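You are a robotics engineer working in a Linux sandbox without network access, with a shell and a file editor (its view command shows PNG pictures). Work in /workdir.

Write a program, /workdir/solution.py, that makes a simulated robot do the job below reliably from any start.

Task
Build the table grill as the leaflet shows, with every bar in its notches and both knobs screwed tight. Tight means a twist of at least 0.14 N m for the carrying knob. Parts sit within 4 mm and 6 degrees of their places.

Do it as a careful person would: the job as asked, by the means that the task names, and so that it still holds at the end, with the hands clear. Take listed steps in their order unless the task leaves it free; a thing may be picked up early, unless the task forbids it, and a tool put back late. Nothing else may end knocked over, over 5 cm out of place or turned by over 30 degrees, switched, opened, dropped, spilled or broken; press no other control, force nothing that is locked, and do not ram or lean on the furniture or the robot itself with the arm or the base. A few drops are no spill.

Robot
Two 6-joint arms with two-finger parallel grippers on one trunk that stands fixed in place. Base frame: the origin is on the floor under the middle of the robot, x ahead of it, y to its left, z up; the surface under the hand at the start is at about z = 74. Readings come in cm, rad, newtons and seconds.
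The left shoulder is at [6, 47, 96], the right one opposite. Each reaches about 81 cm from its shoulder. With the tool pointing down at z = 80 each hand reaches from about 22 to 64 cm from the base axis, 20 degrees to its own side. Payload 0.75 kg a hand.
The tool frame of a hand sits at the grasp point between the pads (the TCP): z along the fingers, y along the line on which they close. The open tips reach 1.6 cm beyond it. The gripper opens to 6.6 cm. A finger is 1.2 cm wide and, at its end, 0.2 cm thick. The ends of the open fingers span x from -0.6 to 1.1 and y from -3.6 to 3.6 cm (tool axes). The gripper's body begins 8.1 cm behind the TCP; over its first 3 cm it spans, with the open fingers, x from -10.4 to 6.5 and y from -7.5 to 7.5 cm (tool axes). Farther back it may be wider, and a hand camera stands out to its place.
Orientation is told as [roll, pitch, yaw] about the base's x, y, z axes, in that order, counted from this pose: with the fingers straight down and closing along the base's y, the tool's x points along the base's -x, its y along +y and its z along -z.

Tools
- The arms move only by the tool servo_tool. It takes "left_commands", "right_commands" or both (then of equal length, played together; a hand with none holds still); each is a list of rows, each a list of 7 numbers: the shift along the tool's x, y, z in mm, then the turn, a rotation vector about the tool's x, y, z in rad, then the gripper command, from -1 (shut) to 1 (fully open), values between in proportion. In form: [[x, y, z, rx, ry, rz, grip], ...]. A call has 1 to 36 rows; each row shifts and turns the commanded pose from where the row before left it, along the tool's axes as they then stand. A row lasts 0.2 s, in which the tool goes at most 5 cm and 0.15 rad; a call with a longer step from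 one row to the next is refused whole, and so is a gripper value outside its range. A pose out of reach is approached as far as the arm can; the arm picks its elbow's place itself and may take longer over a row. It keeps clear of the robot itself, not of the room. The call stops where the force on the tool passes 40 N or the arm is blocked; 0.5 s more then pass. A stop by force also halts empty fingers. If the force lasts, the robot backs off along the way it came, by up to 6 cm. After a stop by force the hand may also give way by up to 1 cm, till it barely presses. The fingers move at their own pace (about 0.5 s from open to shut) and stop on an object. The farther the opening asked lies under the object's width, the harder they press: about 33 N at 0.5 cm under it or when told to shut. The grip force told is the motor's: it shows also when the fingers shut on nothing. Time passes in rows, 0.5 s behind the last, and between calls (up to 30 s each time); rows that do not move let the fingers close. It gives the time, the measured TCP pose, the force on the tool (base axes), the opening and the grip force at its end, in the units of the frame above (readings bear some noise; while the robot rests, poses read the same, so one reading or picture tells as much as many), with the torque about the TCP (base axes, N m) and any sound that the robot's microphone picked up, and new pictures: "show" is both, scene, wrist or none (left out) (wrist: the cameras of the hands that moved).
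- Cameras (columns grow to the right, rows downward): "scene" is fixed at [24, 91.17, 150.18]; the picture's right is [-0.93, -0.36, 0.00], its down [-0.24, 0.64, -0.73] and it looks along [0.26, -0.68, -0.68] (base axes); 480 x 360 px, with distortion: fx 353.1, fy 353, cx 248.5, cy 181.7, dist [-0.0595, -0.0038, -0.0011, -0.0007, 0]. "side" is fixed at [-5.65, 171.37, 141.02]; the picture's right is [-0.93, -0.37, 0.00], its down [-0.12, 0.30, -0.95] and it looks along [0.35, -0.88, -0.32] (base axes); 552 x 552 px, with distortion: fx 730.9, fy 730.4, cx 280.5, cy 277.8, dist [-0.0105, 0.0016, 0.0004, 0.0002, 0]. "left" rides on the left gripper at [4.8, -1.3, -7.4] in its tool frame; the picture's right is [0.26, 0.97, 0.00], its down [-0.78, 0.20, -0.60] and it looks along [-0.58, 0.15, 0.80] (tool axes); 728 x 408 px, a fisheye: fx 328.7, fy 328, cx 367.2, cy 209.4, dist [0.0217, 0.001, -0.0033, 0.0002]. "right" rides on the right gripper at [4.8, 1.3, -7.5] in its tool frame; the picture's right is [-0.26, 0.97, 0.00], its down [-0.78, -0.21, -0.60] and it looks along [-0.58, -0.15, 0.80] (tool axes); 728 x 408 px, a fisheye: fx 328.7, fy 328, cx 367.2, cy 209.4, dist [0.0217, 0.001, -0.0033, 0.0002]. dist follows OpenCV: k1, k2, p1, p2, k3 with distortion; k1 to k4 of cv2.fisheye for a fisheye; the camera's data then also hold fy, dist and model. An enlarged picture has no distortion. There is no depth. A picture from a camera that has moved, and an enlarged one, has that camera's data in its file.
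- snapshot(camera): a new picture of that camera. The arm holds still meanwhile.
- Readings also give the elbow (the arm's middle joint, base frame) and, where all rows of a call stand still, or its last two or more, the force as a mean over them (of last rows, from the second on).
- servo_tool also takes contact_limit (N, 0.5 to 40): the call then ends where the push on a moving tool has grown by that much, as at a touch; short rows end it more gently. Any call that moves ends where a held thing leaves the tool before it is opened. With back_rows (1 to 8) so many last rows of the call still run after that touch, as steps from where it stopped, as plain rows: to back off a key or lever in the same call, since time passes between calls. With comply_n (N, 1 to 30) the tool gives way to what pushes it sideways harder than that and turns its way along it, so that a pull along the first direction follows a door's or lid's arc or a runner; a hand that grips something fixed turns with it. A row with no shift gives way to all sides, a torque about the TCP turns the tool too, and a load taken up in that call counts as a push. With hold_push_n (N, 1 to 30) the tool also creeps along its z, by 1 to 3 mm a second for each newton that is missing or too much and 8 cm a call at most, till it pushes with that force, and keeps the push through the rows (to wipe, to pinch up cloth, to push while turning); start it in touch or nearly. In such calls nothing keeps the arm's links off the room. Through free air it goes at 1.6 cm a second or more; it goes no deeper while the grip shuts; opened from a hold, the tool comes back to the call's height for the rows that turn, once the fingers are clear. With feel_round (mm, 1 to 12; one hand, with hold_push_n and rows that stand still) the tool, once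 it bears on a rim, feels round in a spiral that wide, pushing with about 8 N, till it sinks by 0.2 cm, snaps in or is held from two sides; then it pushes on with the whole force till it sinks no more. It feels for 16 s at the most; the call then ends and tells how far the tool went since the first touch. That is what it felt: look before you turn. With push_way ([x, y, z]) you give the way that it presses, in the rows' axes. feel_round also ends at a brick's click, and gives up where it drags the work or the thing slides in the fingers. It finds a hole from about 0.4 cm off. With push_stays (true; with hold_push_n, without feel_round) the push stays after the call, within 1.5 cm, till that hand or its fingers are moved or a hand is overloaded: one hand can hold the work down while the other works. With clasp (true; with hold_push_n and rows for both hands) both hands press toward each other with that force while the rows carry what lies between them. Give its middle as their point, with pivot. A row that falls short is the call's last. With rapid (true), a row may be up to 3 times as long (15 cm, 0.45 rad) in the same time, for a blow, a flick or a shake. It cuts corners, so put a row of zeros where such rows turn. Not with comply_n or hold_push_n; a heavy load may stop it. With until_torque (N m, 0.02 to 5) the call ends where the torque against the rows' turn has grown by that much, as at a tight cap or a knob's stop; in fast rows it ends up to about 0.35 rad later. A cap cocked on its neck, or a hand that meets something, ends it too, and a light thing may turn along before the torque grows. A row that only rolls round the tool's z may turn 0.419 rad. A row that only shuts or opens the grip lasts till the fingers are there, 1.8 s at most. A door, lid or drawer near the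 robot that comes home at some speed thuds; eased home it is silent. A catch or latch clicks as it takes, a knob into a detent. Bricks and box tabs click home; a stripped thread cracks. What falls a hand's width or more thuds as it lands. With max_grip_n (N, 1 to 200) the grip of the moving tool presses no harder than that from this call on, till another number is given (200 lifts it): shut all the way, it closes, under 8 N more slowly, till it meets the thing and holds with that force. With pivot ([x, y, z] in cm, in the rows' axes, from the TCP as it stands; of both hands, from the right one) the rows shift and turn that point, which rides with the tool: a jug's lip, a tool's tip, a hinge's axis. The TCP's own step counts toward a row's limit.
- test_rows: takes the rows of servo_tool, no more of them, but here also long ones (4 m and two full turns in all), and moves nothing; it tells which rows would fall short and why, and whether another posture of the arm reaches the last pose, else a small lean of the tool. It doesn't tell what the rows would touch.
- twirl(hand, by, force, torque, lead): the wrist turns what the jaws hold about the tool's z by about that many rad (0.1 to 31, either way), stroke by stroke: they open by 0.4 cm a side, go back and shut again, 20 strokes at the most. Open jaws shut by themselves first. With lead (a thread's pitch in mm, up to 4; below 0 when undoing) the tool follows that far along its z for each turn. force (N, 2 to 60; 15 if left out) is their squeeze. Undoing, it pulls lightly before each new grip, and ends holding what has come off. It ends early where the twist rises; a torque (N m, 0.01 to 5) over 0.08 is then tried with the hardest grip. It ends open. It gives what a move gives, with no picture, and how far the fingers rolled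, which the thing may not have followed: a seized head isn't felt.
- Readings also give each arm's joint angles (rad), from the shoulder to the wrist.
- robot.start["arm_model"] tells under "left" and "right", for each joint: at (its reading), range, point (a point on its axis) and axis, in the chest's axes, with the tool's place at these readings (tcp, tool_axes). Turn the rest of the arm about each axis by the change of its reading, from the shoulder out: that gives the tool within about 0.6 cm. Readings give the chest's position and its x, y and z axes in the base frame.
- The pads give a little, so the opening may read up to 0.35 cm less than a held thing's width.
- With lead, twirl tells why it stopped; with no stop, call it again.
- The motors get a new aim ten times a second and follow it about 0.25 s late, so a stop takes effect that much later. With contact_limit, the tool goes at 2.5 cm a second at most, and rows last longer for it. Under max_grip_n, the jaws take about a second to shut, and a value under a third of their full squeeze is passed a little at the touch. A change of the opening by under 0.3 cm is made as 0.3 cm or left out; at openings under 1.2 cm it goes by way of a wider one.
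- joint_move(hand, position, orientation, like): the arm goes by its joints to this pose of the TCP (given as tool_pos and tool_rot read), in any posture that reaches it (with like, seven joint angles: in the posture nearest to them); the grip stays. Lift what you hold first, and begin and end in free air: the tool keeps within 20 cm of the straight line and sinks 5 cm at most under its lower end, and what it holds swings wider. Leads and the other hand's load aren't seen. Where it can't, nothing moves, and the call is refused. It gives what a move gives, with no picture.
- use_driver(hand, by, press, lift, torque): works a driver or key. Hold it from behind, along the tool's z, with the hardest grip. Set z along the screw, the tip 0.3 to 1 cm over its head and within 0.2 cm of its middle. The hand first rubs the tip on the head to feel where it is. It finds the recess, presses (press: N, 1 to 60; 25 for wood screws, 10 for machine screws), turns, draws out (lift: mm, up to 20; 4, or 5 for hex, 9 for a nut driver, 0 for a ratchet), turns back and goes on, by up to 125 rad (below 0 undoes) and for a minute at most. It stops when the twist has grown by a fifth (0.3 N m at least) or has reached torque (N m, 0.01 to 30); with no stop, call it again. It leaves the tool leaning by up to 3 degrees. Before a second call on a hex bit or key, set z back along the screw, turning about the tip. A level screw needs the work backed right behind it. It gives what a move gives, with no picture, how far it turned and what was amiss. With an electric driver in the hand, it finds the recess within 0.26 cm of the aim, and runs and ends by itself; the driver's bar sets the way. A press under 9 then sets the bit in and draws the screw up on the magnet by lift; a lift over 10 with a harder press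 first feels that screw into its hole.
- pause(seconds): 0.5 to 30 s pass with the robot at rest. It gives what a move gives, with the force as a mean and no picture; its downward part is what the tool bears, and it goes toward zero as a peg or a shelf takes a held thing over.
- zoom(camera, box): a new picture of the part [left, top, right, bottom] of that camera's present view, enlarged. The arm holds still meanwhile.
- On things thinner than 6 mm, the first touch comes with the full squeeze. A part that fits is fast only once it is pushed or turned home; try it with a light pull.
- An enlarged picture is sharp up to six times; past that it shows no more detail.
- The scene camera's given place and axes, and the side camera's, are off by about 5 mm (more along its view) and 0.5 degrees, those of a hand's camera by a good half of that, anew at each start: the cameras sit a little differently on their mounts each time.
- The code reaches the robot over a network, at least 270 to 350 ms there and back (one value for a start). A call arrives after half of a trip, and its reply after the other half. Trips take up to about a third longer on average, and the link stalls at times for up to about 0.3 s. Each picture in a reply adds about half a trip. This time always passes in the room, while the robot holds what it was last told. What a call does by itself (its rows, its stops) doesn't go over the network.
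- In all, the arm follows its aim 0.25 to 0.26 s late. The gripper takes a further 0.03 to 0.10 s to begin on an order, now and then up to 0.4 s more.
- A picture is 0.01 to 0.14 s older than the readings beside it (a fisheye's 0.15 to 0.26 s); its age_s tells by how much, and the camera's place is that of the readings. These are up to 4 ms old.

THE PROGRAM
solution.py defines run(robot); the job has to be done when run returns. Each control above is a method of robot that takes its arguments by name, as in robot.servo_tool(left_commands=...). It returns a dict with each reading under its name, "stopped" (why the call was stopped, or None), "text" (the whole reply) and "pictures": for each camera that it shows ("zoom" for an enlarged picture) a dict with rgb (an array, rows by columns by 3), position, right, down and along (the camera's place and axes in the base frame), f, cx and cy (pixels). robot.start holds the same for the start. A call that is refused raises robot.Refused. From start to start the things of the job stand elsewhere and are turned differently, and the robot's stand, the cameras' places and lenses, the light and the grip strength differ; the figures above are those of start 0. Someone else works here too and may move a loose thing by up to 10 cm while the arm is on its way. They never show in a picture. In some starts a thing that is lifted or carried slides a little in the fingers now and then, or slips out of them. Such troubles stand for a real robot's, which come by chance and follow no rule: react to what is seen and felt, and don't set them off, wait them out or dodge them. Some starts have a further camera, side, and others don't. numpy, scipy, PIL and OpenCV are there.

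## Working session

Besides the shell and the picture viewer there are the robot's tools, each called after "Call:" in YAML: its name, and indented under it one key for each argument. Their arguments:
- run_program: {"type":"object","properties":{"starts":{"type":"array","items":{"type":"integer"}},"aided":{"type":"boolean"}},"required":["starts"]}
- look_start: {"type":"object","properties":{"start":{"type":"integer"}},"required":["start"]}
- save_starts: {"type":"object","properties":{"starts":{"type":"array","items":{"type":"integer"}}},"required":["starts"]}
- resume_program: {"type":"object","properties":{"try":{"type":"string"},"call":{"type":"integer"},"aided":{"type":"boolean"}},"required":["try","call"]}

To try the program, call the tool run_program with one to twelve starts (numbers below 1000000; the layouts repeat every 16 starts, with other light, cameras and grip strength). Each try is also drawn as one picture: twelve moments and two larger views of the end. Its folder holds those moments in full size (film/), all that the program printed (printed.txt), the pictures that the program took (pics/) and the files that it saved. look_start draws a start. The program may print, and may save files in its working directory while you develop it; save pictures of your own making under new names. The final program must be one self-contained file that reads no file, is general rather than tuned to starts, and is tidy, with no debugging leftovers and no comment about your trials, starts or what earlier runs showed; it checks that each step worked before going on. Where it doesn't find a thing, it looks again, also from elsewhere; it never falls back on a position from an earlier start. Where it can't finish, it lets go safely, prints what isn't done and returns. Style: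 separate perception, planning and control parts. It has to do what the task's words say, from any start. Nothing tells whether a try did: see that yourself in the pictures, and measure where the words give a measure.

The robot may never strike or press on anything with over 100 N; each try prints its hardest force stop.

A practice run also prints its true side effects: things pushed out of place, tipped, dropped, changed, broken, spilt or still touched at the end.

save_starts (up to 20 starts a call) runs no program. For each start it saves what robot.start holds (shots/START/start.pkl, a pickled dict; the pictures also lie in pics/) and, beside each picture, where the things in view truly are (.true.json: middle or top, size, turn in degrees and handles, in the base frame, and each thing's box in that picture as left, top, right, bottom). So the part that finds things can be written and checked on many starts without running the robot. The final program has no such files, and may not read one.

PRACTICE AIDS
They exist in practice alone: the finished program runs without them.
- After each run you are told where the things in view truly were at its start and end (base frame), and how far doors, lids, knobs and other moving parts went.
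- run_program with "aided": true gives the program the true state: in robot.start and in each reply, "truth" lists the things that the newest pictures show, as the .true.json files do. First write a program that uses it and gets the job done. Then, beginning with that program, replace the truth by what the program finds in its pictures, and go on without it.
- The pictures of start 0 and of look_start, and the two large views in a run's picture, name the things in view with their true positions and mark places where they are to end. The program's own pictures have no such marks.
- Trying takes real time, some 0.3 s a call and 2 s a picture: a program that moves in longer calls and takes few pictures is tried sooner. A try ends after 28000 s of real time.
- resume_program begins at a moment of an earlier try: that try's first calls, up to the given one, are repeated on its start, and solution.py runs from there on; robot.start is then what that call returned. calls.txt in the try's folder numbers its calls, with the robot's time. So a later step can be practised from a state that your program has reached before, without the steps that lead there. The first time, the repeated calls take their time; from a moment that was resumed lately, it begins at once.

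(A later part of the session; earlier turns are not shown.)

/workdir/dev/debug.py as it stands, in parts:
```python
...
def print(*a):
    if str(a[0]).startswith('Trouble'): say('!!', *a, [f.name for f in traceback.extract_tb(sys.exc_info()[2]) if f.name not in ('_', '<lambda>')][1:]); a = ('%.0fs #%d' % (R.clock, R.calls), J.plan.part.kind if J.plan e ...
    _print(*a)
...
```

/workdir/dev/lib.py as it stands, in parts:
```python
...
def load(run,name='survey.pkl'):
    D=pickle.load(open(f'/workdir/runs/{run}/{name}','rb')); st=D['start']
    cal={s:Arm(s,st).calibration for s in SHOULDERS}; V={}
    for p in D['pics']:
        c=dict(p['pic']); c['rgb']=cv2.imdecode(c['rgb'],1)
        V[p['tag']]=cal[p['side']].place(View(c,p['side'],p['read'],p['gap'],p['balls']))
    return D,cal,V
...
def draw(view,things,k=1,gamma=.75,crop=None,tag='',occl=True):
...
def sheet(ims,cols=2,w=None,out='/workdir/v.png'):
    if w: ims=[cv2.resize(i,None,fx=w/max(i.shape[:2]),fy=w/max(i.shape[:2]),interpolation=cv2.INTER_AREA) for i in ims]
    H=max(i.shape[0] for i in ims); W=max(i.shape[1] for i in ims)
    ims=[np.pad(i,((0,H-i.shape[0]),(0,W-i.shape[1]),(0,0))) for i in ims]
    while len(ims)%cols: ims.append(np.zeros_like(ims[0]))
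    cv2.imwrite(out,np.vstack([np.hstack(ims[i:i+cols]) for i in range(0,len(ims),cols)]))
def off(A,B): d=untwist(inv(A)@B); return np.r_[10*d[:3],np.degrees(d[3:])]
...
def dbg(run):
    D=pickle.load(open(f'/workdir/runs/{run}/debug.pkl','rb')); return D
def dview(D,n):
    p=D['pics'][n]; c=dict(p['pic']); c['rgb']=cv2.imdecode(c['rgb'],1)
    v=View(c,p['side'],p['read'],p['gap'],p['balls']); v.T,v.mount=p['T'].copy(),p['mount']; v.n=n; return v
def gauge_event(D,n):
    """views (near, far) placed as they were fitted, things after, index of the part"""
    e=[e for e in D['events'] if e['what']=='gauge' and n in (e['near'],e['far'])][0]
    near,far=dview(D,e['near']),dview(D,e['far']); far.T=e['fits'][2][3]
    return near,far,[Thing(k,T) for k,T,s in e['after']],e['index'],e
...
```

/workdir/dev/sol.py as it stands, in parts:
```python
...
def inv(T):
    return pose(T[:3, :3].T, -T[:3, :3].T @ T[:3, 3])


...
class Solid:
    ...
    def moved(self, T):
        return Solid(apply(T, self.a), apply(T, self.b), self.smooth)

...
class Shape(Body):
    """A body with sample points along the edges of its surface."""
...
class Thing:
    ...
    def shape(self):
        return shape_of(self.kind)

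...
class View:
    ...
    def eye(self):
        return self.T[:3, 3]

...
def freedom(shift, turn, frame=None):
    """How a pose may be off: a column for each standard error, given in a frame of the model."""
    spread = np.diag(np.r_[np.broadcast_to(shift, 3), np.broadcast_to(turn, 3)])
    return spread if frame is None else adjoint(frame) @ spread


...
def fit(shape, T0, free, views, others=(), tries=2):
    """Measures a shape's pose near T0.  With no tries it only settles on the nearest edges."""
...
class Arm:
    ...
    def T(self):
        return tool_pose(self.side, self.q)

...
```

View /workdir/v.png

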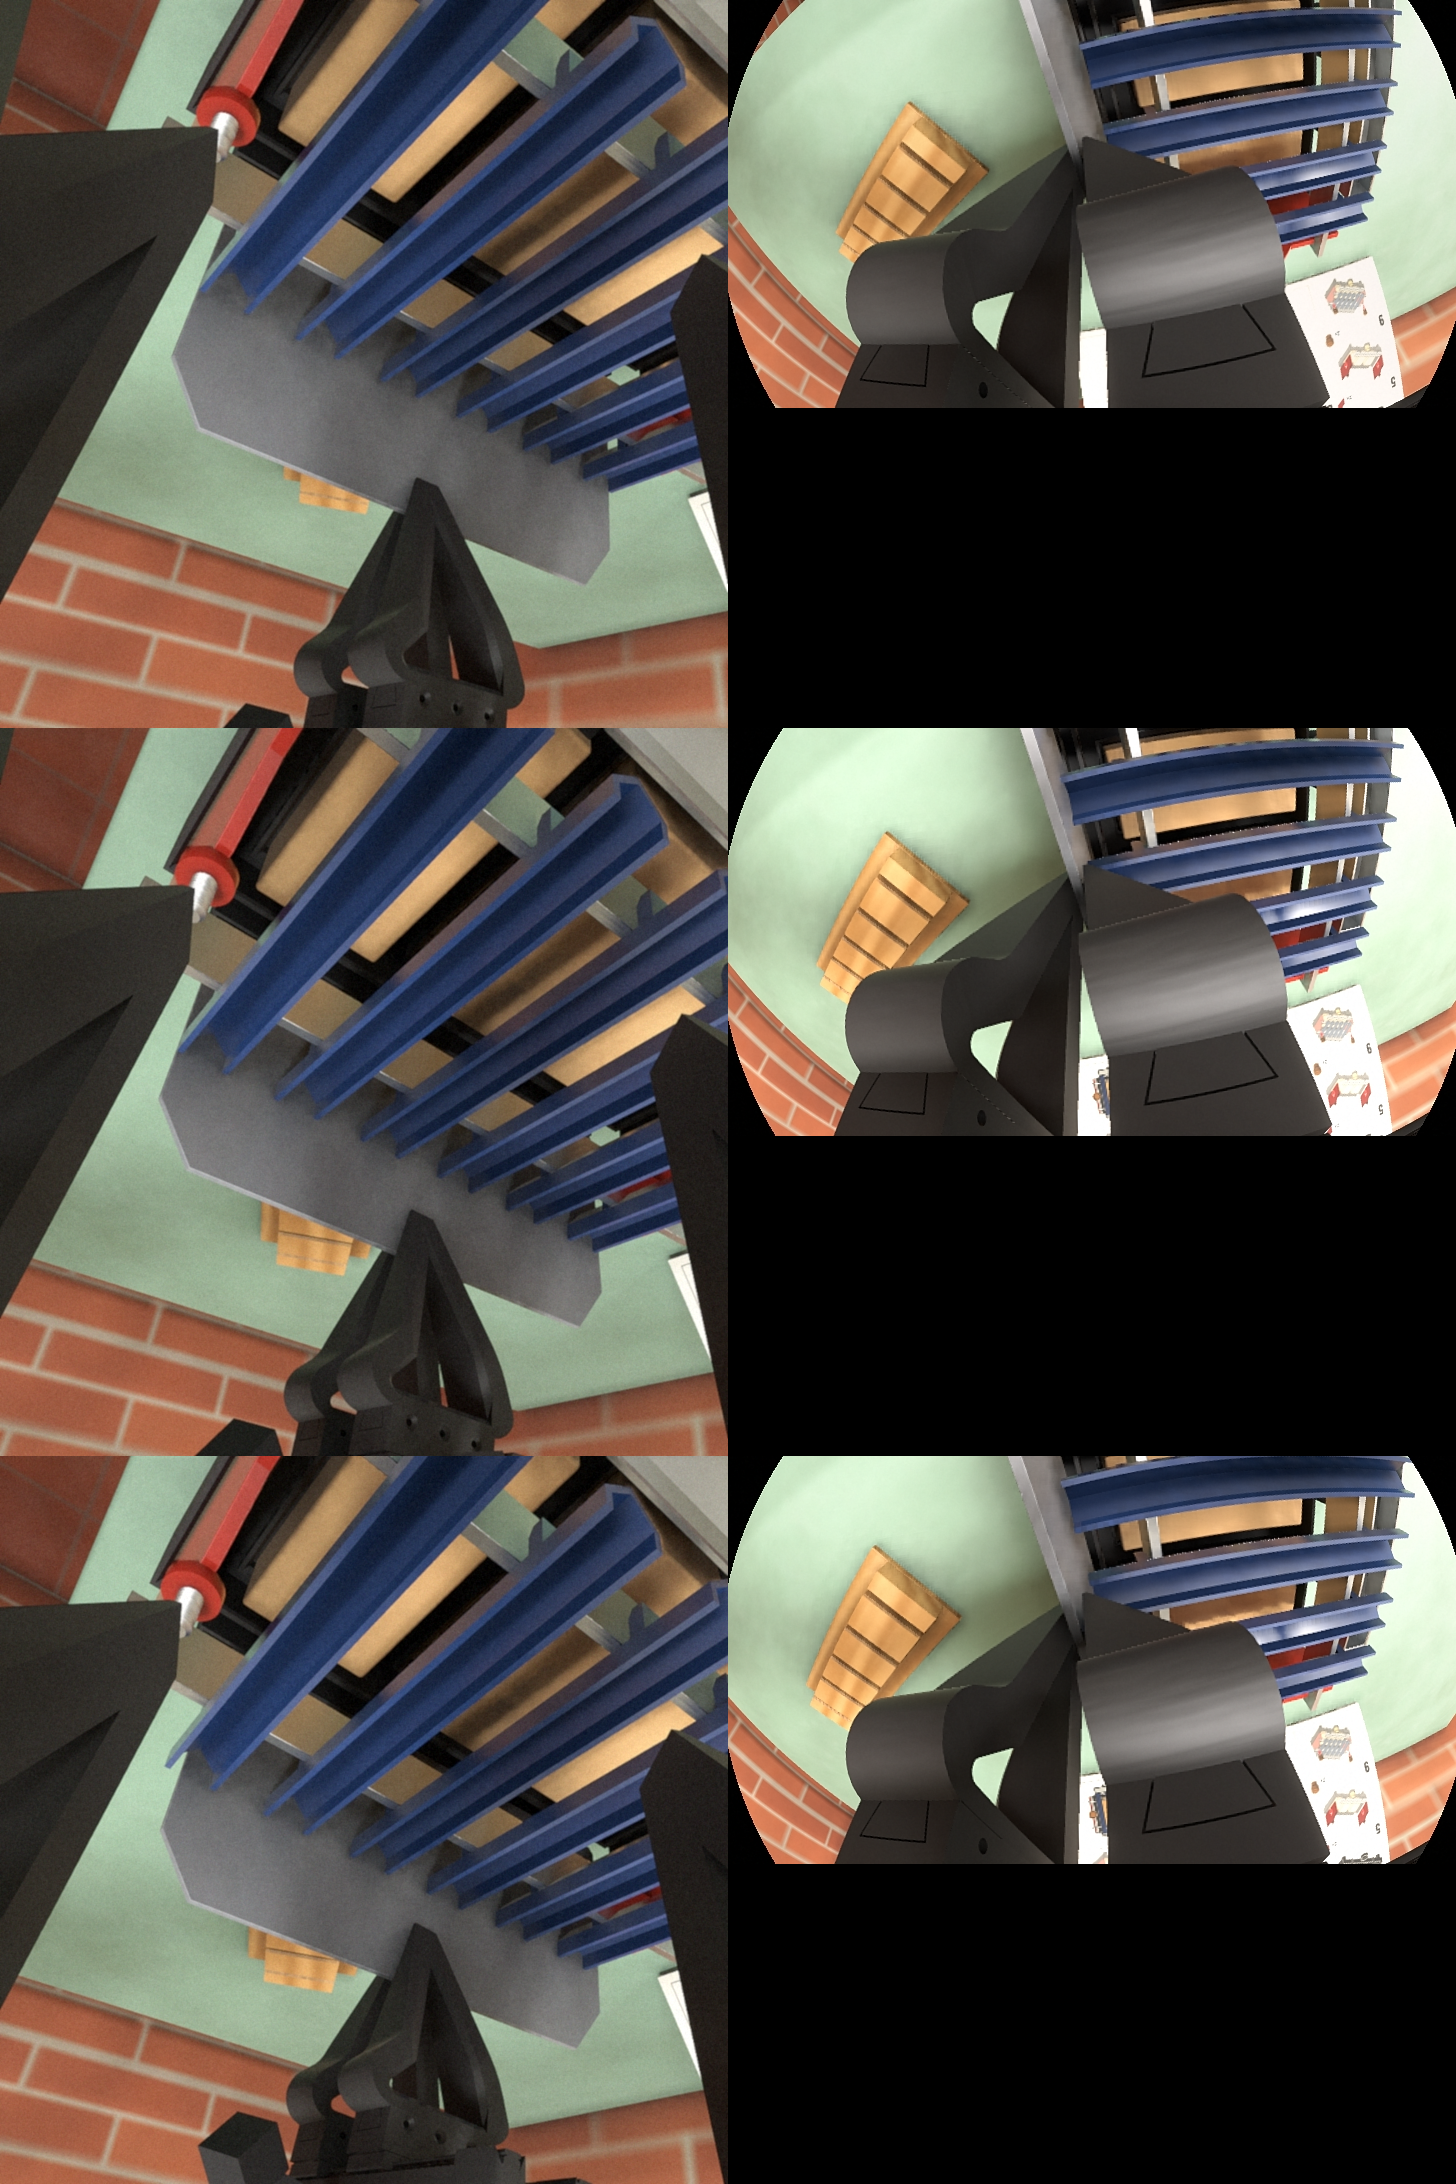

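```bash
cd /workdir/runs/018_start17; grep -n "== \|!!\|recovered" log.txt | cut -c1-150 | sed -n '1,34p'; grep -B22 -A10 "passed its limit" log.txt | cut -c1-210 | head -40
```

```text
2:  96s #46 == knob right from [ 28.16 -14.86] to spot [ 28. -24.] tilt 0 tip [-0.4   0.    1.05]
9: 153s #63 == brick right from [26.64 -0.97] to spot [ 30. -50.] tilt 10 tip [0.  0.  1.3]
16: 202s #84 == drag [45.99 -5.9 ] -93 -> [34. -8.] 179
28: 266s #111 == brick right from [ 30.14 -49.79] to seat [-7.2  0. ] tilt 10 tip [0.  0.  1.3]
39: 326s #143 == brick left from [26.92 32.38] to seat [7.2 0. ] tilt 10 tip [-1.5  0.   1.3]
50: 385s #173 == brick left from [28.59 20.37] to seat [0. 0.] tilt 20 tip [0.  0.  1.3]
61: 443s #206 == cup right from [ 22.2  -27.09] to seat [ 0.  -9.1] tilt 20 tip [0.  0.  1.7]
66: 461s #215 !! Trouble: the fingers missed the cup. ['assemble', 'carry_out', 'take']
67: 461s #215 == recover
68: 528s #252   recovered firebox:1 brick:3 cup:1 gutter:1 frame:2 bearer:2 bar:6 back plate:1 knob:2 rack:1 leaflet:1
69: 528s #252 == cup right from [ 26.68 -29.95] to seat [ 0.  -9.1] tilt 10 tip [ 0.  -0.   1.7]
80: 591s #280 == gutter right from [ 49.64 -46.36] to seat [ 0.  -8.5] tilt 10 tip [2.  0.  0.7]
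91: 646s #309 == frame right from [ 41.2 -27.7] to seat [-12.05   0.  ] tilt 10 tip [1.8 0.  6. ]
102: 701s #337 == frame right from [ 41.06 -23.4 ] to seat [12.05  0.  ] tilt 0 tip [0. 0. 6.]
115: 765s #369 == bearer right from [ 41.35 -32.  ] to seat [ 0.  -4.8] tilt 0 tip [0.  0.  1.6]
126: 831s #399 == bearer right from [ 41.48 -35.99] to seat [0.  4.8] tilt 0 tip [0.  0.  1.6]
137: 880s #426 == bar left from [49.29 41.03] to seat [9. 0.] tilt 10 tip [2.  0.  0.9]
148: 941s #455 == bar left from [45.93 22.64] to seat [5.4 0. ] tilt 10 tip [ 0.  -0.   0.9]
159:1004s #484 == bar left from [47.48 18.22] to seat [1.8 0. ] tilt 10 tip [2.  0.  0.9]
170:1071s #517 == bar left from [44.68 31.06] to seat [-1.8  0. ] tilt 20 tip [0.  0.  0.9]
181:1123s #544 == bar left from [42.3 26.6] to seat [-5.4  0. ] tilt 20 tip [2.  0.  0.9]
192:1185s #573 == bar left from [41.47 13.11] to seat [-9.  0.] tilt 30 tip [-2.   0.   0.9]
214:1291s #625 !! Trouble: the arm was stopped: stopped in row 9 (left hand): the force on the tool passed its limit at 42 N (the readings are from af
215:1291s #625 == recover
216:1334s #646   recovered firebox:1 brick:3 cup:1 gutter:1 frame:2 bearer:2 bar:6 back plate:1 knob:2 rack:1 leaflet:1
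217:1334s #646 !! Trouble: the bar has turned too far in the fingers. ['deliver', 'seat', 'tool_at']
218:1334s #646 == recover
221:1576s #743   recovered firebox:1 brick:3 cup:1 gutter:1 frame:2 bearer:2 bar:5 back plate:1 knob:0 rack:1 leaflet:1
222:1576s #743 !! Trouble: a bar is missing. ['assemble', 'next_transfer']
223:1576s #743 == recover
224:1779s #818   recovered firebox:1 brick:3 cup:1 gutter:1 frame:2 bearer:2 bar:5 back plate:1 knob:0 rack:1 leaflet:1
225:1779s #818 !! Trouble: a bar is missing. ['assemble', 'next_transfer']
226:1779s #818 == recover
227:1980s #893   recovered firebox:1 brick:3 cup:1 gutter:1 frame:2 bearer:2 bar:5 back plate:1 knob:0 rack:1 leaflet:1
1178s #569   gauge 168 167 anch 0.63/700 0.63/700 0.82/265[0.4 0.9 -0.1 | 0.2 0.5 -0.7] 0.76/245[0.2 -0.8 -0.3 | 0.0 -0.5 0.7] seat [0.1 -0.2 0.3 | -0.3 0.1 -0.0]
1185s #573   gauge 170 169 anch 0.70/700 0.67/700 0.79/362[0.6 -0.2 -0.3 | -0.6 0.2 -0.4] 0.75/301[-0.4 0.4 0.1 | 0.3 -0.2 0.4] seat [0.4 0.1 0.2 | -0.5 0.1 -0.1]
1185s #573 == bar left from [41.47 13.11] to seat [-9.  0.] tilt 30 tip [-2.   0.   0.9]
1193s #576   locate 171 bar 0.82/318 [-1.1 -1.1 0.2 | 0.0 0.0 0.1]
1200s #580   rehearse [ 0.5 -0.4  0.5] in 1
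1205s #582   pushed left off [ 1.4  1.9 -0.5] [-1.1 1.8 1.2 | -0.4 -0.1 -0.2]
1206s #583   closed [1.73]
1219s #588   gauge 173 172 anch 0.76/700 0.66/700 0.66/334[-0.0 0.4 0.3 | 1.1 -0.1 -0.4] 0.72/294[0.5 -0.6 -0.5 | -1.4 -0.1 -0.1] seat [-0.6 -3.4 26.3 | -0.9 0.9 -0.9]
1229s #591   rehearse [ 0.1  0.2 -0.7] in 1
1229s #593   gauge 175 174 anch 0.76/591 0.69/700 0.71/327[-0.6 0.4 1.6 | 1.0 -0.0 -0.2] 0.68/296[0.5 -0.5 -1.2 | -1.3 -0.1 0.2] seat [-0.2 0.4 16.8 | -0.5 0.2 -0.0]
1235s #595   pushed left off [ 1.1 -0.5  3.2] [-2.0 1.1 -2.5 | -0.2 -0.5 0.0]
1235s #597   gauge 177 176 anch 0.71/462 0.64/700 0.74/304[-0.8 0.3 3.4 | 1.4 0.3 0.1] 0.39/319[0.2 0.4 0.4 | 1.6 0.3 0.3] seat [0.0 1.3 4.6 | 3.3 0.3 0.1]
1243s #598   pushed left off [ 1.3 -1.4  9.8] [-6.1 1.0 -7.8 | -0.5 -0.8 0.2]
1243s #600   gauge 179 178 anch 0.69/503 0.62/700 0.70/310[-0.6 0.0 2.9 | -0.4 0.8 0.7] 0.43/330[0.0 -0.6 -0.3 | -0.2 -0.5 -0.5] seat [-0.0 2.0 7.8 | 0.3 -0.1 0.1]
1250s #603   rehearse [-1.1 -0.2 -1.5] in 1
1250s #605   gauge 181 180 anch 0.77/495 0.64/700 0.68/298[-2.0 1.1 7.0 | 0.5 0.5 0.3] 0.21/309[0.1 -1.7 0.8 | -0.0 -0.6 -1.0] seat [-1.2 1.8 22.6 | 1.2 1.7 -0.6]
1256s #607   pushed left off [ 9.6  2.4 21.1] [-7.7 9.1 -20.1 | -1.3 -1.3 -0.7]
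1256s #609   gauge 183 182 anch 0.66/478 0.63/700 0.31/280[-2.8 0.3 4.5 | 1.2 0.1 0.1] 0.54/305[-0.6 -0.7 -7.9 | 0.8 -0.8 0.3] seat [-2.8 9.0 7.6 | 2.8 -0.3 -0.2]
1265s #610   pushed left off [11.1  2.5 18.3] [-4.9 10.6 -18.0 | -1.8 -1.1 -0.9]
1265s #612   gauge 185 184 anch 0.68/443 0.67/700 0.27/292[1.2 0.6 2.6 | -0.8 -2.0 0.3] 0.61/297[-0.2 0.3 1.3 | -0.5 -2.8 0.6] seat [-2.8 15.6 8.2 | 3.4 0.0 -0.4]
1284s #621   rehearse [ 0.1 -2.9  3.4] in 4
1284s #623   gauge 187 186 anch 0.70/565 0.58/700 0.16/243[-1.2 -0.1 -0.5 | -0.0 -0.8 0.1] 0.41/315[0.4 0.1 2.7 | 0.1 -2.7 0.0] seat [4.2 7.2 23.4 | 5.6 3.0 -4.0]
1291s #625 REPLY servo_tool stopped in row 9 (left hand): the force on the tool passed its limit at 42 N (the readings are from after the stop); the commanded pose is now the measured one None
1291s #625   pushed left off [15.7  0.2 33.9] [-3.8 18.2 -32.4 | -3.0 -1.7 -1.4]
1291s #625 !! Trouble: the arm was stopped: stopped in row 9 (left hand): the force on the tool passed its limit at 42 N (the readings are from after the stop); the commanded pose is now the measured one. ['ass
1291s #625 == recover
1334s #646   recovered firebox:1 brick:3 cup:1 gutter:1 frame:2 bearer:2 bar:6 back plate:1 knob:2 rack:1 leaflet:1
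1334s #646 !! Trouble: the bar has turned too far in the fingers. ['deliver', 'seat', 'tool_at']
1334s #646 == recover
1361s #653   rehearse [ 0.  -1.6  1. ] in 2
1366s #655   pushed left off [ 2.1 -0.8  6.5] [-4.5 -1.3 -5.0 | -0.1 -0.7 -0.1]
1576s #743   recovered firebox:1 brick:3 cup:1 gutter:1 frame:2 bearer:2 bar:5 back plate:1 knob:0 rack:1 leaflet:1
1576s #743 !! Trouble: a bar is missing. ['assemble', 'next_transfer']
1576s #743 == recover
1779s #818   recovered firebox:1 brick:3 cup:1 gutter:1 frame:2 bearer:2 bar:5 back plate:1 knob:0 rack:1 leaflet:1
```

View /workdir/runs/018_start17/film.png

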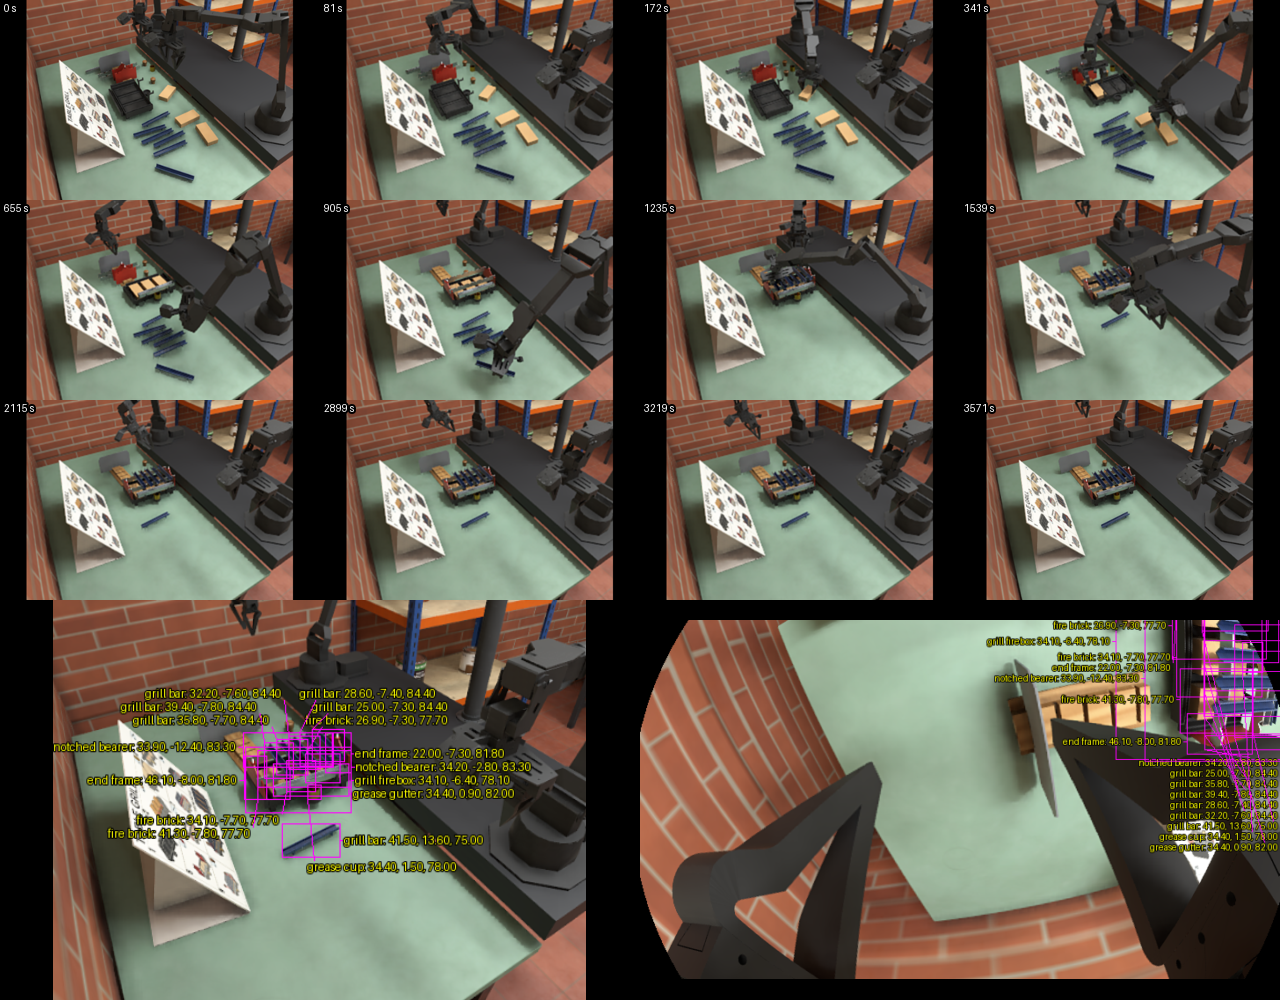

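```bash
cd /workdir/dev; python3 - <<'E'
from lib import *
D=dbg('018_start17'); ims=[]
for n in (175,177,179):
    near,far,things,i,e=gauge_event(D,n)
    for v in (near,far):
        ims.append(draw(v,[things[i]],2 if v.lens is not None else 1.5,crop=0,tag=str(v.n)))
sheet(ims,2,600)
E
```

```text
(no output)
```

View /workdir/v.png

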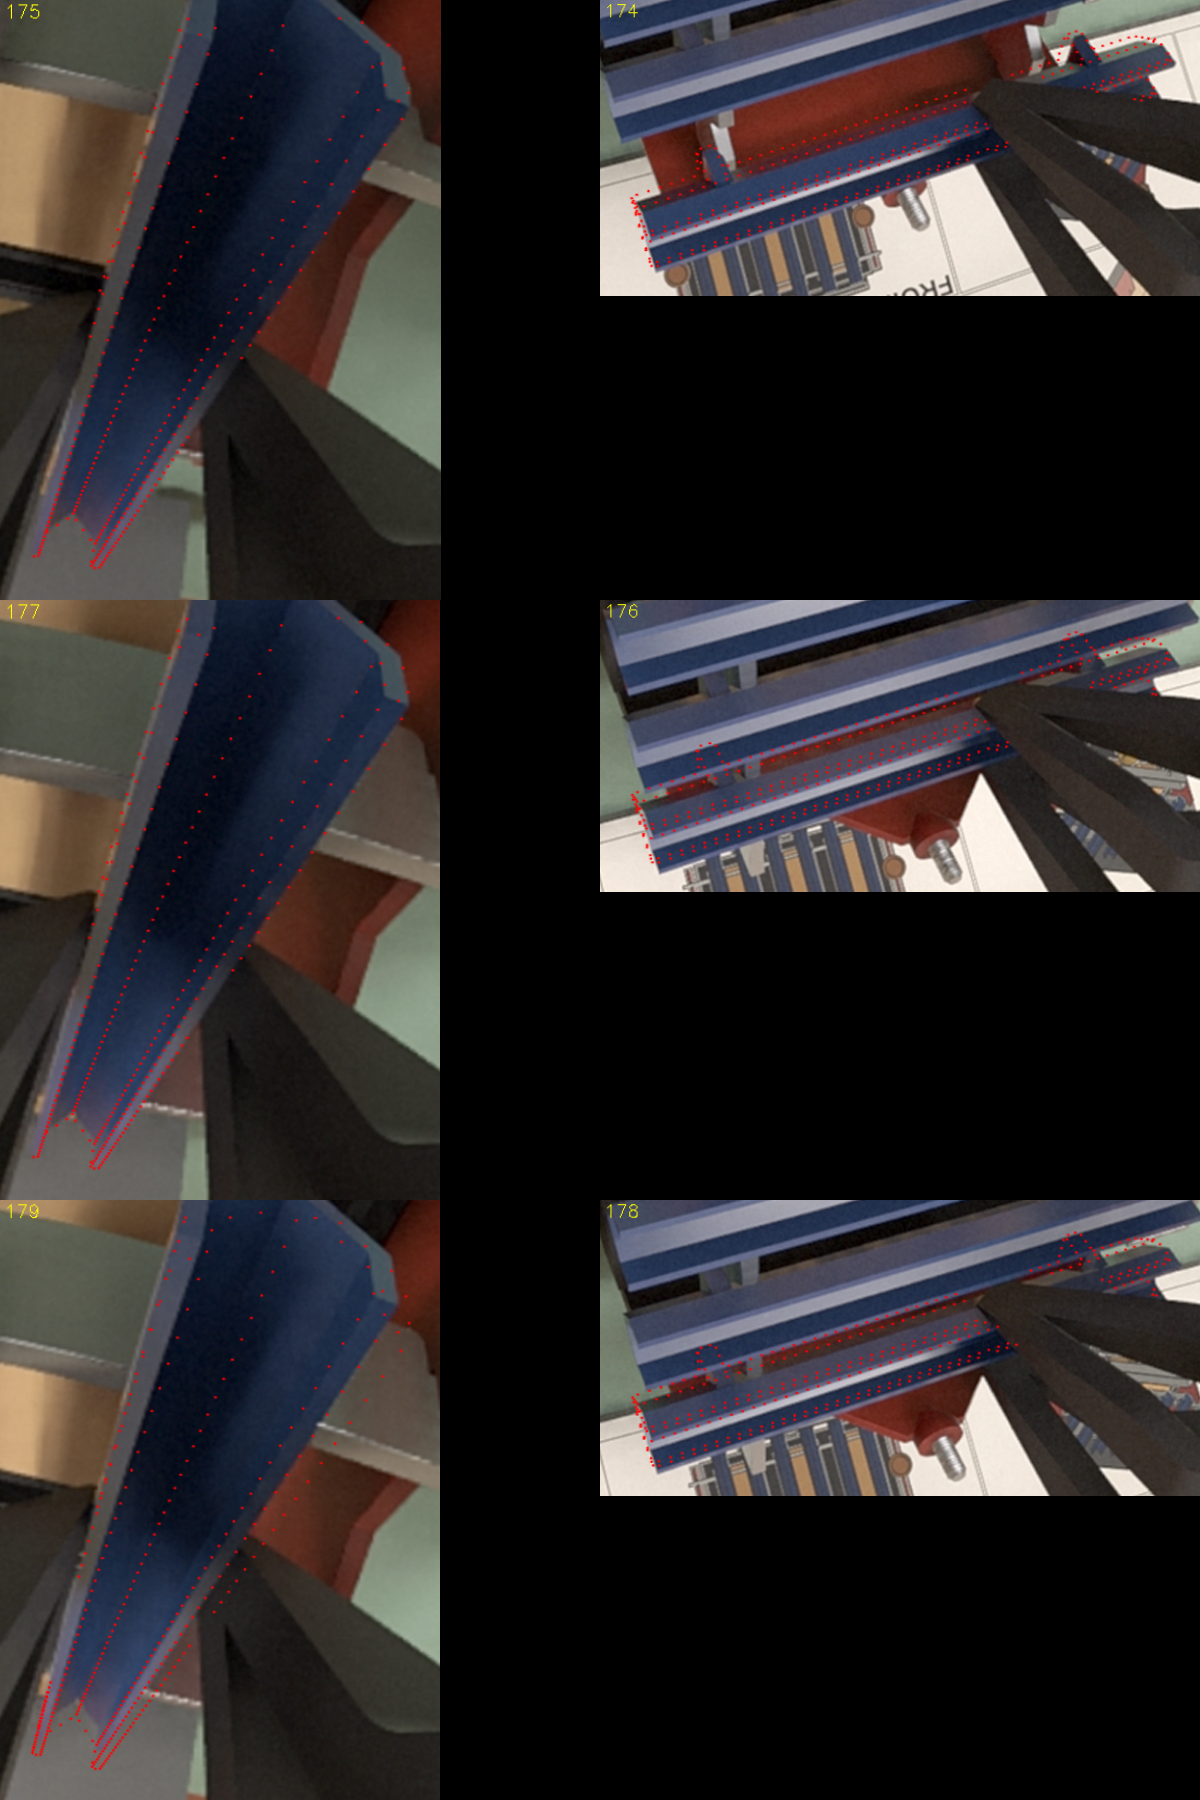

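```bash
cd /workdir/dev; python3 - <<'E'
from lib import *
D=dbg('018_start17'); ims=[]
for n in (175,177):
    near,far,things,i,e=gauge_event(D,n)
    things[i].T=e['fits'][2][2].T
    for f in e['fits']: print(f[0],'%.2f'%f[2].share,off(f[1],f[2].T), 10*np.sqrt(np.diag(f[2].covariance)[:3]))
    ims.append(draw(far,things,1.3,tag=str(far.n)))
sheet(ims,2,950)
E
```

```text
175 0.76 [ 0.08 -0.35 -1.48  0.04  0.08 -0.02] [0.13 0.17 0.06]
174 0.69 [ 0.54 -1.18  2.04 -0.32  0.01  0.33] [0.28 0.09 0.17]
174 0.71 [-0.62  0.56  1.56  1.   -0.04 -0.23] [0.18 0.61 0.34]
175 0.68 [ 0.51 -0.74 -1.18 -1.34 -0.05  0.24] [0.16 0.17 0.24]
177 0.71 [-0.93  0.38 -1.45  0.07  0.14  0.07] [0.13 0.18 0.06]
176 0.64 [-0.59 -0.76  1.88 -0.27  0.08  0.34] [0.31 0.09 0.19]
176 0.74 [-0.8   0.58  3.39  1.44  0.3   0.1 ] [0.19 0.66 0.42]
177 0.39 [0.19 0.64 0.37 1.6  0.28 0.27] [0.22 0.2  0.32]
```

View /workdir/v.png

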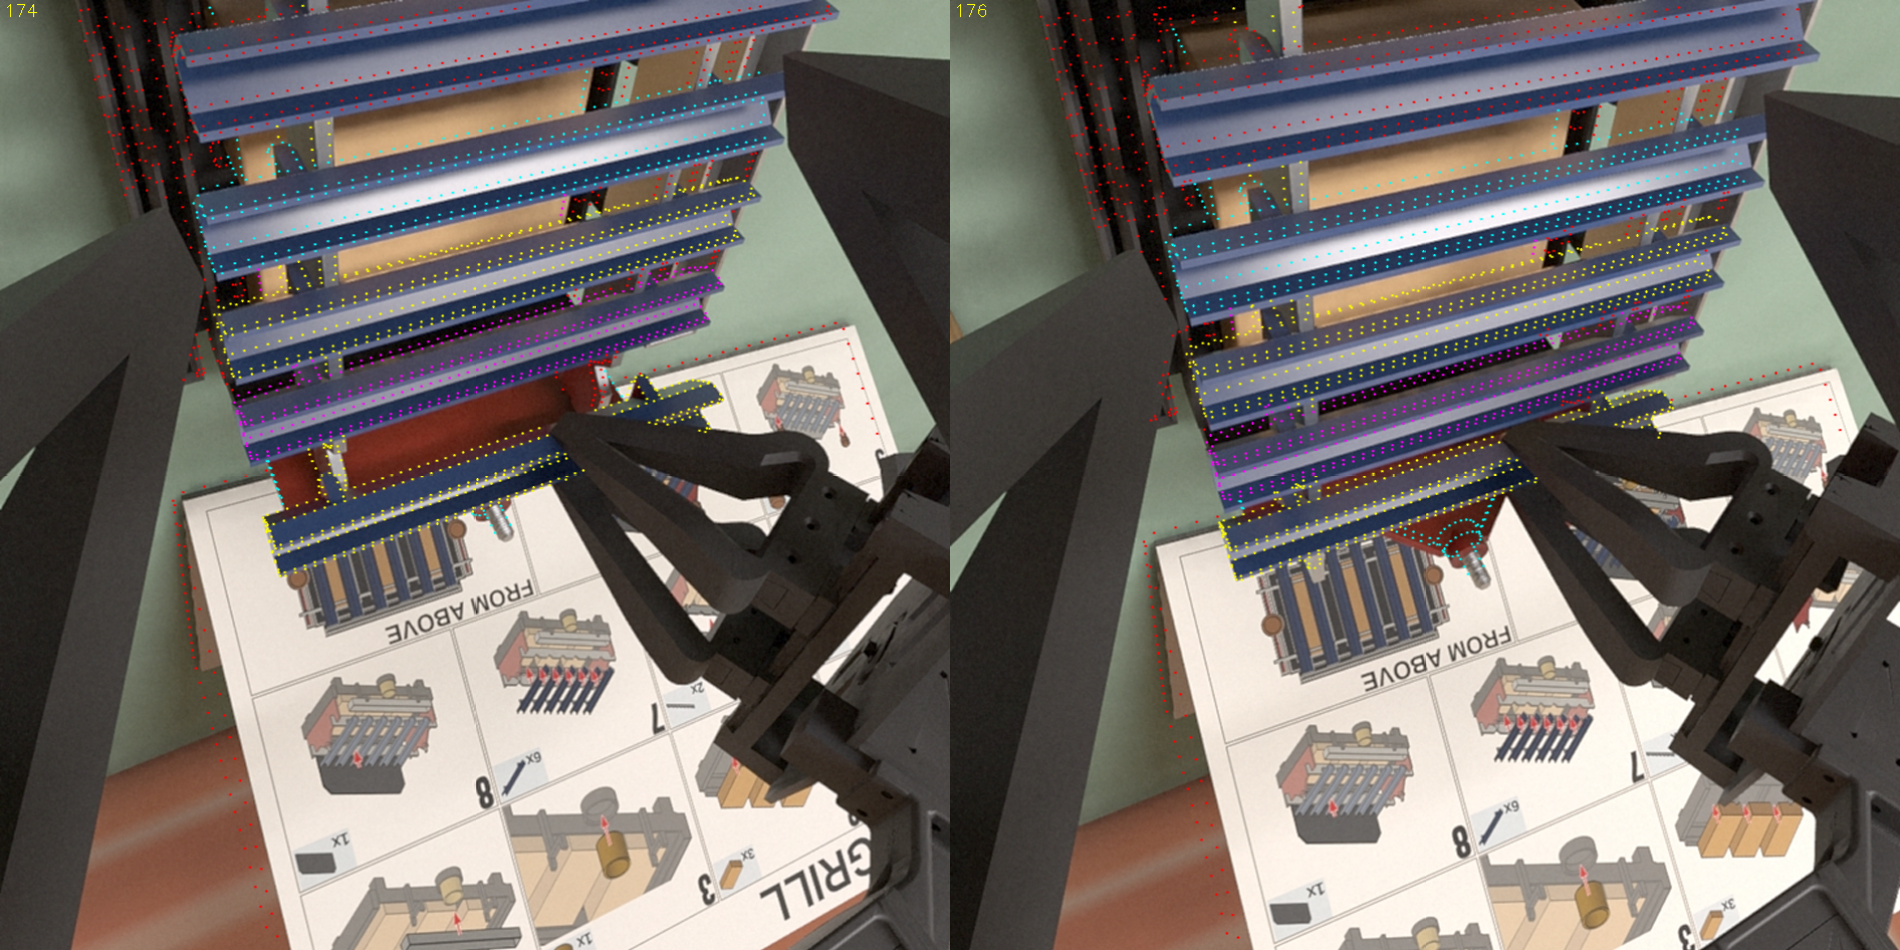

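```bash
cd /workdir/dev; cat > /tmp/x.py <<'E'
import sys; sys.path.insert(0,'/workdir/dev')
from lib import *
D=dbg('018_start17'); ims=[]
near,far,things,i,e=gauge_event(D,177)
fb=things[0]; built=[t for t,s in zip(things,e['after']) if s[2]]
G=Shape(fb.shape.solids+[s.moved(inv(fb.T)@t.T) for t in built for s in t.shape.solids],.6)
for t in built: print(t.kind, off(fb.T,t.T))
oth=[t for t in things if t is not fb and t not in built]
for sl,tr in ((.2,0),(.2,2),(.2,6),(.4,6)):
    free=np.c_[freedom([sl,sl,sl],[.003,.003,sl/20]),freedom(.05,.004,inv(fb.T)@far.T)]
    s=fit(G,fb.T,free,[far],oth,tr); print(sl,tr,s.share,off(fb.T,s.T))
class X: pass
x=X(); x.shape=G; x.T=s.T
y=X(); y.shape=G; y.T=fb.T
sheet([draw(far,[y],2,occl=False)[:900,250:1250],draw(far,[x],2,occl=False)[:900,250:1250]],2)
E
python3 /tmp/x.py
```

```text
brick [70.07 -0.37 23.82  0.18 -0.04 89.83]
brick [-70.48  -0.63  23.01  -0.23   0.4  -90.13]
brick [ -0.54   0.14  23.15  -0.35   0.12 -90.02]
frame [118.87   1.28  24.16   0.17   0.36 -89.84]
frame [-117.52   -0.41   22.98   -0.2     0.12   90.21]
bearer [  0.6  -46.41  80.68   0.39  -0.12  -0.15]
bearer [   0.87   48.07   80.99   -0.06    4.92 -179.83]
cup [   0.26  -88.93   23.9    -0.52   -0.01 -136.5 ]
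bar [ 89.12  -0.19  94.64  -0.07  -0.08 -90.33]
bar [-16.67   0.8   94.01  -0.    -0.03  89.98]
bar [-52.21  -0.07  93.9   -0.35   0.48 -90.07]
bar [ 18.54   0.66  94.31   0.02  -0.14 -90.1 ]
bar [53.86 -0.5  94.58 -0.23 -0.07 89.75]
gutter [ -0.03 -82.91  71.18  -2.65  -0.07  -0.15]
0.2 0 0.19737106409415273 [-0.91 -0.   -1.02  0.26 -0.08  0.2 ]
0.2 2 0.5781477918037775 [ 0.78  0.23  6.76 -0.26  0.95 -0.12]
0.2 6 0.5841304164993576 [ 0.78  0.27  6.75 -0.22  0.95 -0.17]
0.4 6 0.5726480021677435 [ 3.15  0.3   8.19 -0.28  0.49 -0.05]
```

View /workdir/v.png

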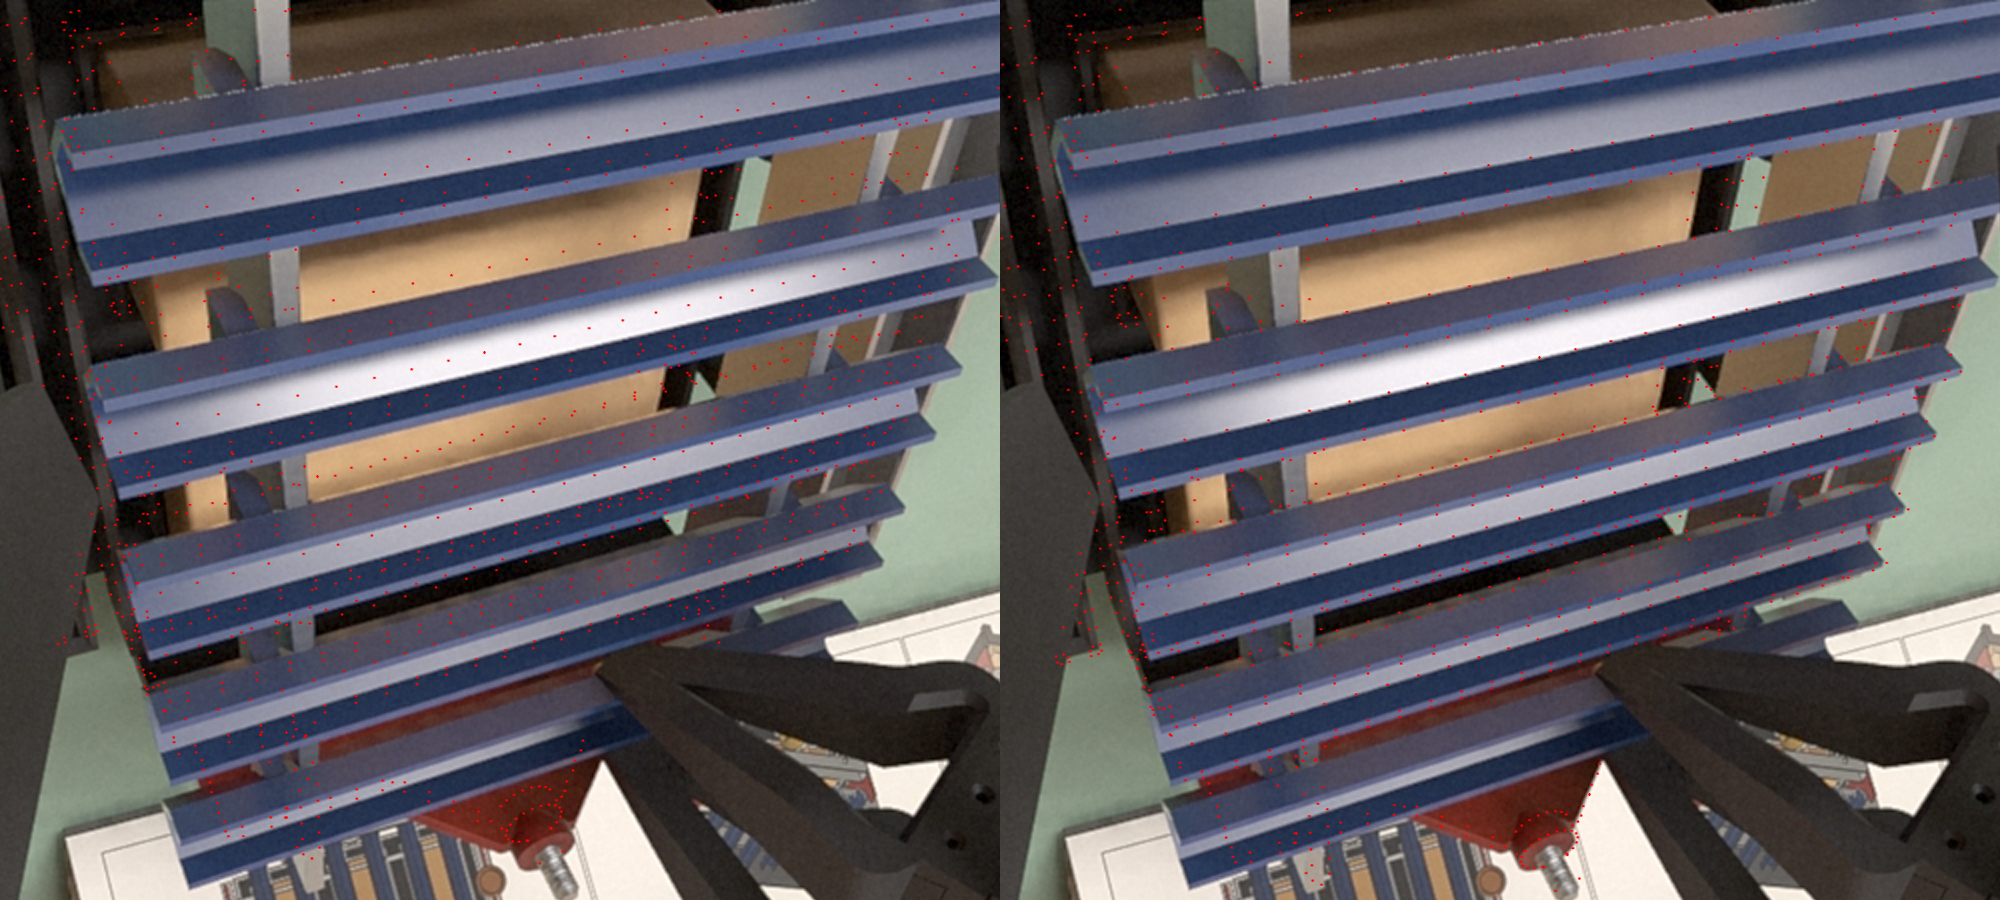

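```bash
cd /workdir/dev; cat >> /tmp/x.py <<'E'
f=e['fits']; far.T=f[1][3]; print('anchor',f[1][2].share, off(f[1][3],f[2][3]), off(dview(D,176).T,f[1][3]))
s=fit(G,f[1][2].T,freedom(.01,.001),[far],oth,0); print(s.share)
print(off(f[0][2].T,fb.T), off(inv(f[1][3])@f[1][2].T, inv(f[2][3])@fb.T))
print([ (k,T[:3,3].round(2)) for k,T,s in e['after'][:3]], f[0][2].T[:3,3],f[1][2].T[:3,3])
E
python3 /tmp/x.py | tail -4
```

```text
anchor 0.6441284013878207 [ 1.1  -1.81  2.09 -0.14 -0.39 -0.13] [0. 0. 0. 0. 0. 0.]
0.2918756090719082
[ 0.  0. -0.  0. -0. -0.] [ 1.42  2.01 -1.83 -0.    0.    0.  ]
[('firebox', array([34.22, -7.52, 73.85])), ('brick', array([27.15, -7.32, 76.19])), ('brick', array([41.35, -7.6 , 76.2 ]))] [34.22 -7.52 73.85] [34.19 -7.4  74.19]
```

```bash
cd /workdir/dev; python3 - <<'E'
from lib import *
for run in ('018_start3','018_start17','018_start24','018_start31'):
    st=sorted(glob.glob(f'/workdir/runs/{run}/state*.pkl'),key=lambda f:int(f.split('state')[1][:-4]))
    print(run,*['%s:%.0e'%(f.split('state')[1][:-4],np.abs((R:=pickle.load(open(f,'rb'))['things'][0].T[:3,:3]).T@R-np.eye(3)).max()) for f in st])
E
cd /workdir/runs/018_start31; grep -n "== \|!!\|recovered" log.txt | cut -c1-150 | sed -n '1,26p'; sed -n '2,10p' log.txt | cut -c1-200
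```

```text
018_start3 46:1e-19 64:1e-19 89:4e-15 118:7e-14 149:1e-12 178:2e-11 212:3e-10 241:5e-09 269:7e-08 299:1e-06 330:2e-05 376:1e-17 403:2e-15 445:3e-13 474:4e-12 502:7e-11 531:1e-09 559:2e-08 587:3e-07 621:4e-06 650:7e-05 714:1e-17 778:3e-18 871:1e-16 991:9e-18 1134:1e-17
018_start17 46:1e-18 63:1e-18 84:1e-18 111:6e-15 143:1e-13 173:2e-12 206:2e-11 252:1e-16 280:2e-15 309:3e-14 337:4e-13 369:1e-11 399:2e-10 426:3e-09 455:6e-08 484:9e-07 517:1e-05 544:2e-04 573:4e-03
018_start24 46:3e-18 65:3e-18 111:4e-21 129:4e-21 158:2e-15 184:1e-13 213:2e-12 243:3e-11 276:9e-10 306:1e-08 377:1e-16 404:3e-15 432:5e-14 463:7e-13 495:1e-11 524:2e-10 561:3e-09 590:5e-08 617:8e-07 649:1e-05 676:2e-04 707:3e-03
018_start31 46:1e-18 92:1e-16 111:1e-16 138:1e-14 168:2e-13 196:3e-12 228:5e-11 257:8e-10 288:1e-08 319:4e-07 350:7e-06 381:1e-04 411:2e-03 441:3e-02 565:2e-16 596:1e-16 763:1e-16 812:1e-16 853:1e-16 903:1e-16 950:1e-16 1034:2e-19
2:  94s #46 == knob right from [27.8  -7.53] to spot [ 44. -50.] tilt 0 tip [-0.4   0.    1.05]
8: 142s #57 !! Trouble: the arm was stopped: stopped in row 29 (right hand): the held thing left the tool; the commanded pose is now the measured one.
9: 142s #57 == recover
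10: 205s #92   recovered firebox:1 brick:3 cup:1 gutter:1 frame:2 bearer:2 bar:6 back plate:1 knob:2 rack:1 leaflet:1
11: 205s #92 == cup left from [27.73  2.18] to spot [26. 26.] tilt 10 tip [-0.   0.   1.7]
18: 272s #111 == drag [44.25  2.48] 2 -> [32.  0.] -86
33: 337s #138 == brick left from [50.88 54.33] to seat [-7.2  0. ] tilt 0 tip [0.  0.  1.3]
44: 401s #168 == brick left from [28.81 18.17] to seat [0. 0.] tilt 10 tip [0.  0.  1.3]
55: 455s #196 == brick left from [27.23 45.52] to seat [7.2 0. ] tilt 20 tip [-1.5  0.   1.3]
66: 524s #228 == cup left from [26.09 26.01] to seat [ 0.  -9.1] tilt 10 tip [ 0.  -0.   1.7]
77: 575s #257 == gutter right from [ 58.43 -45.77] to seat [ 0.  -8.5] tilt 10 tip [0.  0.  0.7]
88: 643s #288 == frame right from [ 43.47 -26.16] to seat [12.05  0.  ] tilt 0 tip [0. 0. 6.]
101: 706s #319 == frame right from [ 42.62 -21.94] to seat [-12.05   0.  ] tilt 40 tip [-1.8  0.   6. ]
112: 770s #350 == bearer right from [ 45.1  -34.29] to seat [0.  4.8] tilt 0 tip [0.  0.  1.6]
123: 835s #381 == bearer right from [ 44.31 -30.37] to seat [ 0.  -4.8] tilt 0 tip [0.  0.  1.6]
134: 894s #411 == bar left from [51.2  44.41] to seat [-1.8  0. ] tilt 0 tip [0.  0.  0.9]
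145: 959s #441 == bar left from [46.13 34.99] to seat [-5.4  0. ] tilt 0 tip [0.  0.  0.9]
165:1071s #498 !! Trouble: the bar has turned too far in the fingers. ['assemble', 'carry_out', 'deliver', 'seat', 'tool_at']
166:1071s #498 == recover
167:1124s #521   recovered firebox:1 brick:3 cup:1 gutter:1 frame:2 bearer:2 bar:6 back plate:1 knob:2 rack:1 leaflet:1
168:1124s #521 !! Trouble: the bar has turned too far in the fingers. ['deliver', 'seat', 'tool_at']
169:1124s #521 == recover
172:1225s #565   recovered firebox:1 brick:3 cup:1 gutter:1 frame:2 bearer:2 bar:6 back plate:1 knob:2 rack:1 leaflet:1
173:1225s #565 == drag [32.39 -2.09] -86 -> [34.  2.] -110
175:1257s #567 !! Trouble: the firebox is not where it was. ['bring_firebox', 'drag', 'reach_for', 'locate']
176:1257s #567 == recover
  94s #46 == knob right from [27.8  -7.53] to spot [ 44. -50.] tilt 0 tip [-0.4   0.    1.05]
 119s #48   locate 22 knob 0.83/86 [-0.9 0.1 -0.8 | -0.0 -0.0 -0.0]
 127s #52   rehearse [-0.3 -0.1  0.4] in 1
 131s #54   pushed right off [-0.3 -0.7 -0.2] [0.3 -0.7 0.2 | 0.0 -0.1 -0.0]
 133s #55   closed [2.85]
 142s #57 REPLY servo_tool stopped in row 29 (right hand): the held thing left the tool; the commanded pose is now the measured one None
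 142s #57 !! Trouble: the arm was stopped: stopped in row 29 (right hand): the held thing left the tool; the commanded pose is now the measured one. ['bring_firebox', 'carry_out', 'deliver', 'put_down
 142s #57 == recover
 205s #92   recovered firebox:1 brick:3 cup:1 gutter:1 frame:2 bearer:2 bar:6 back plate:1 knob:2 rack:1 leaflet:1
```

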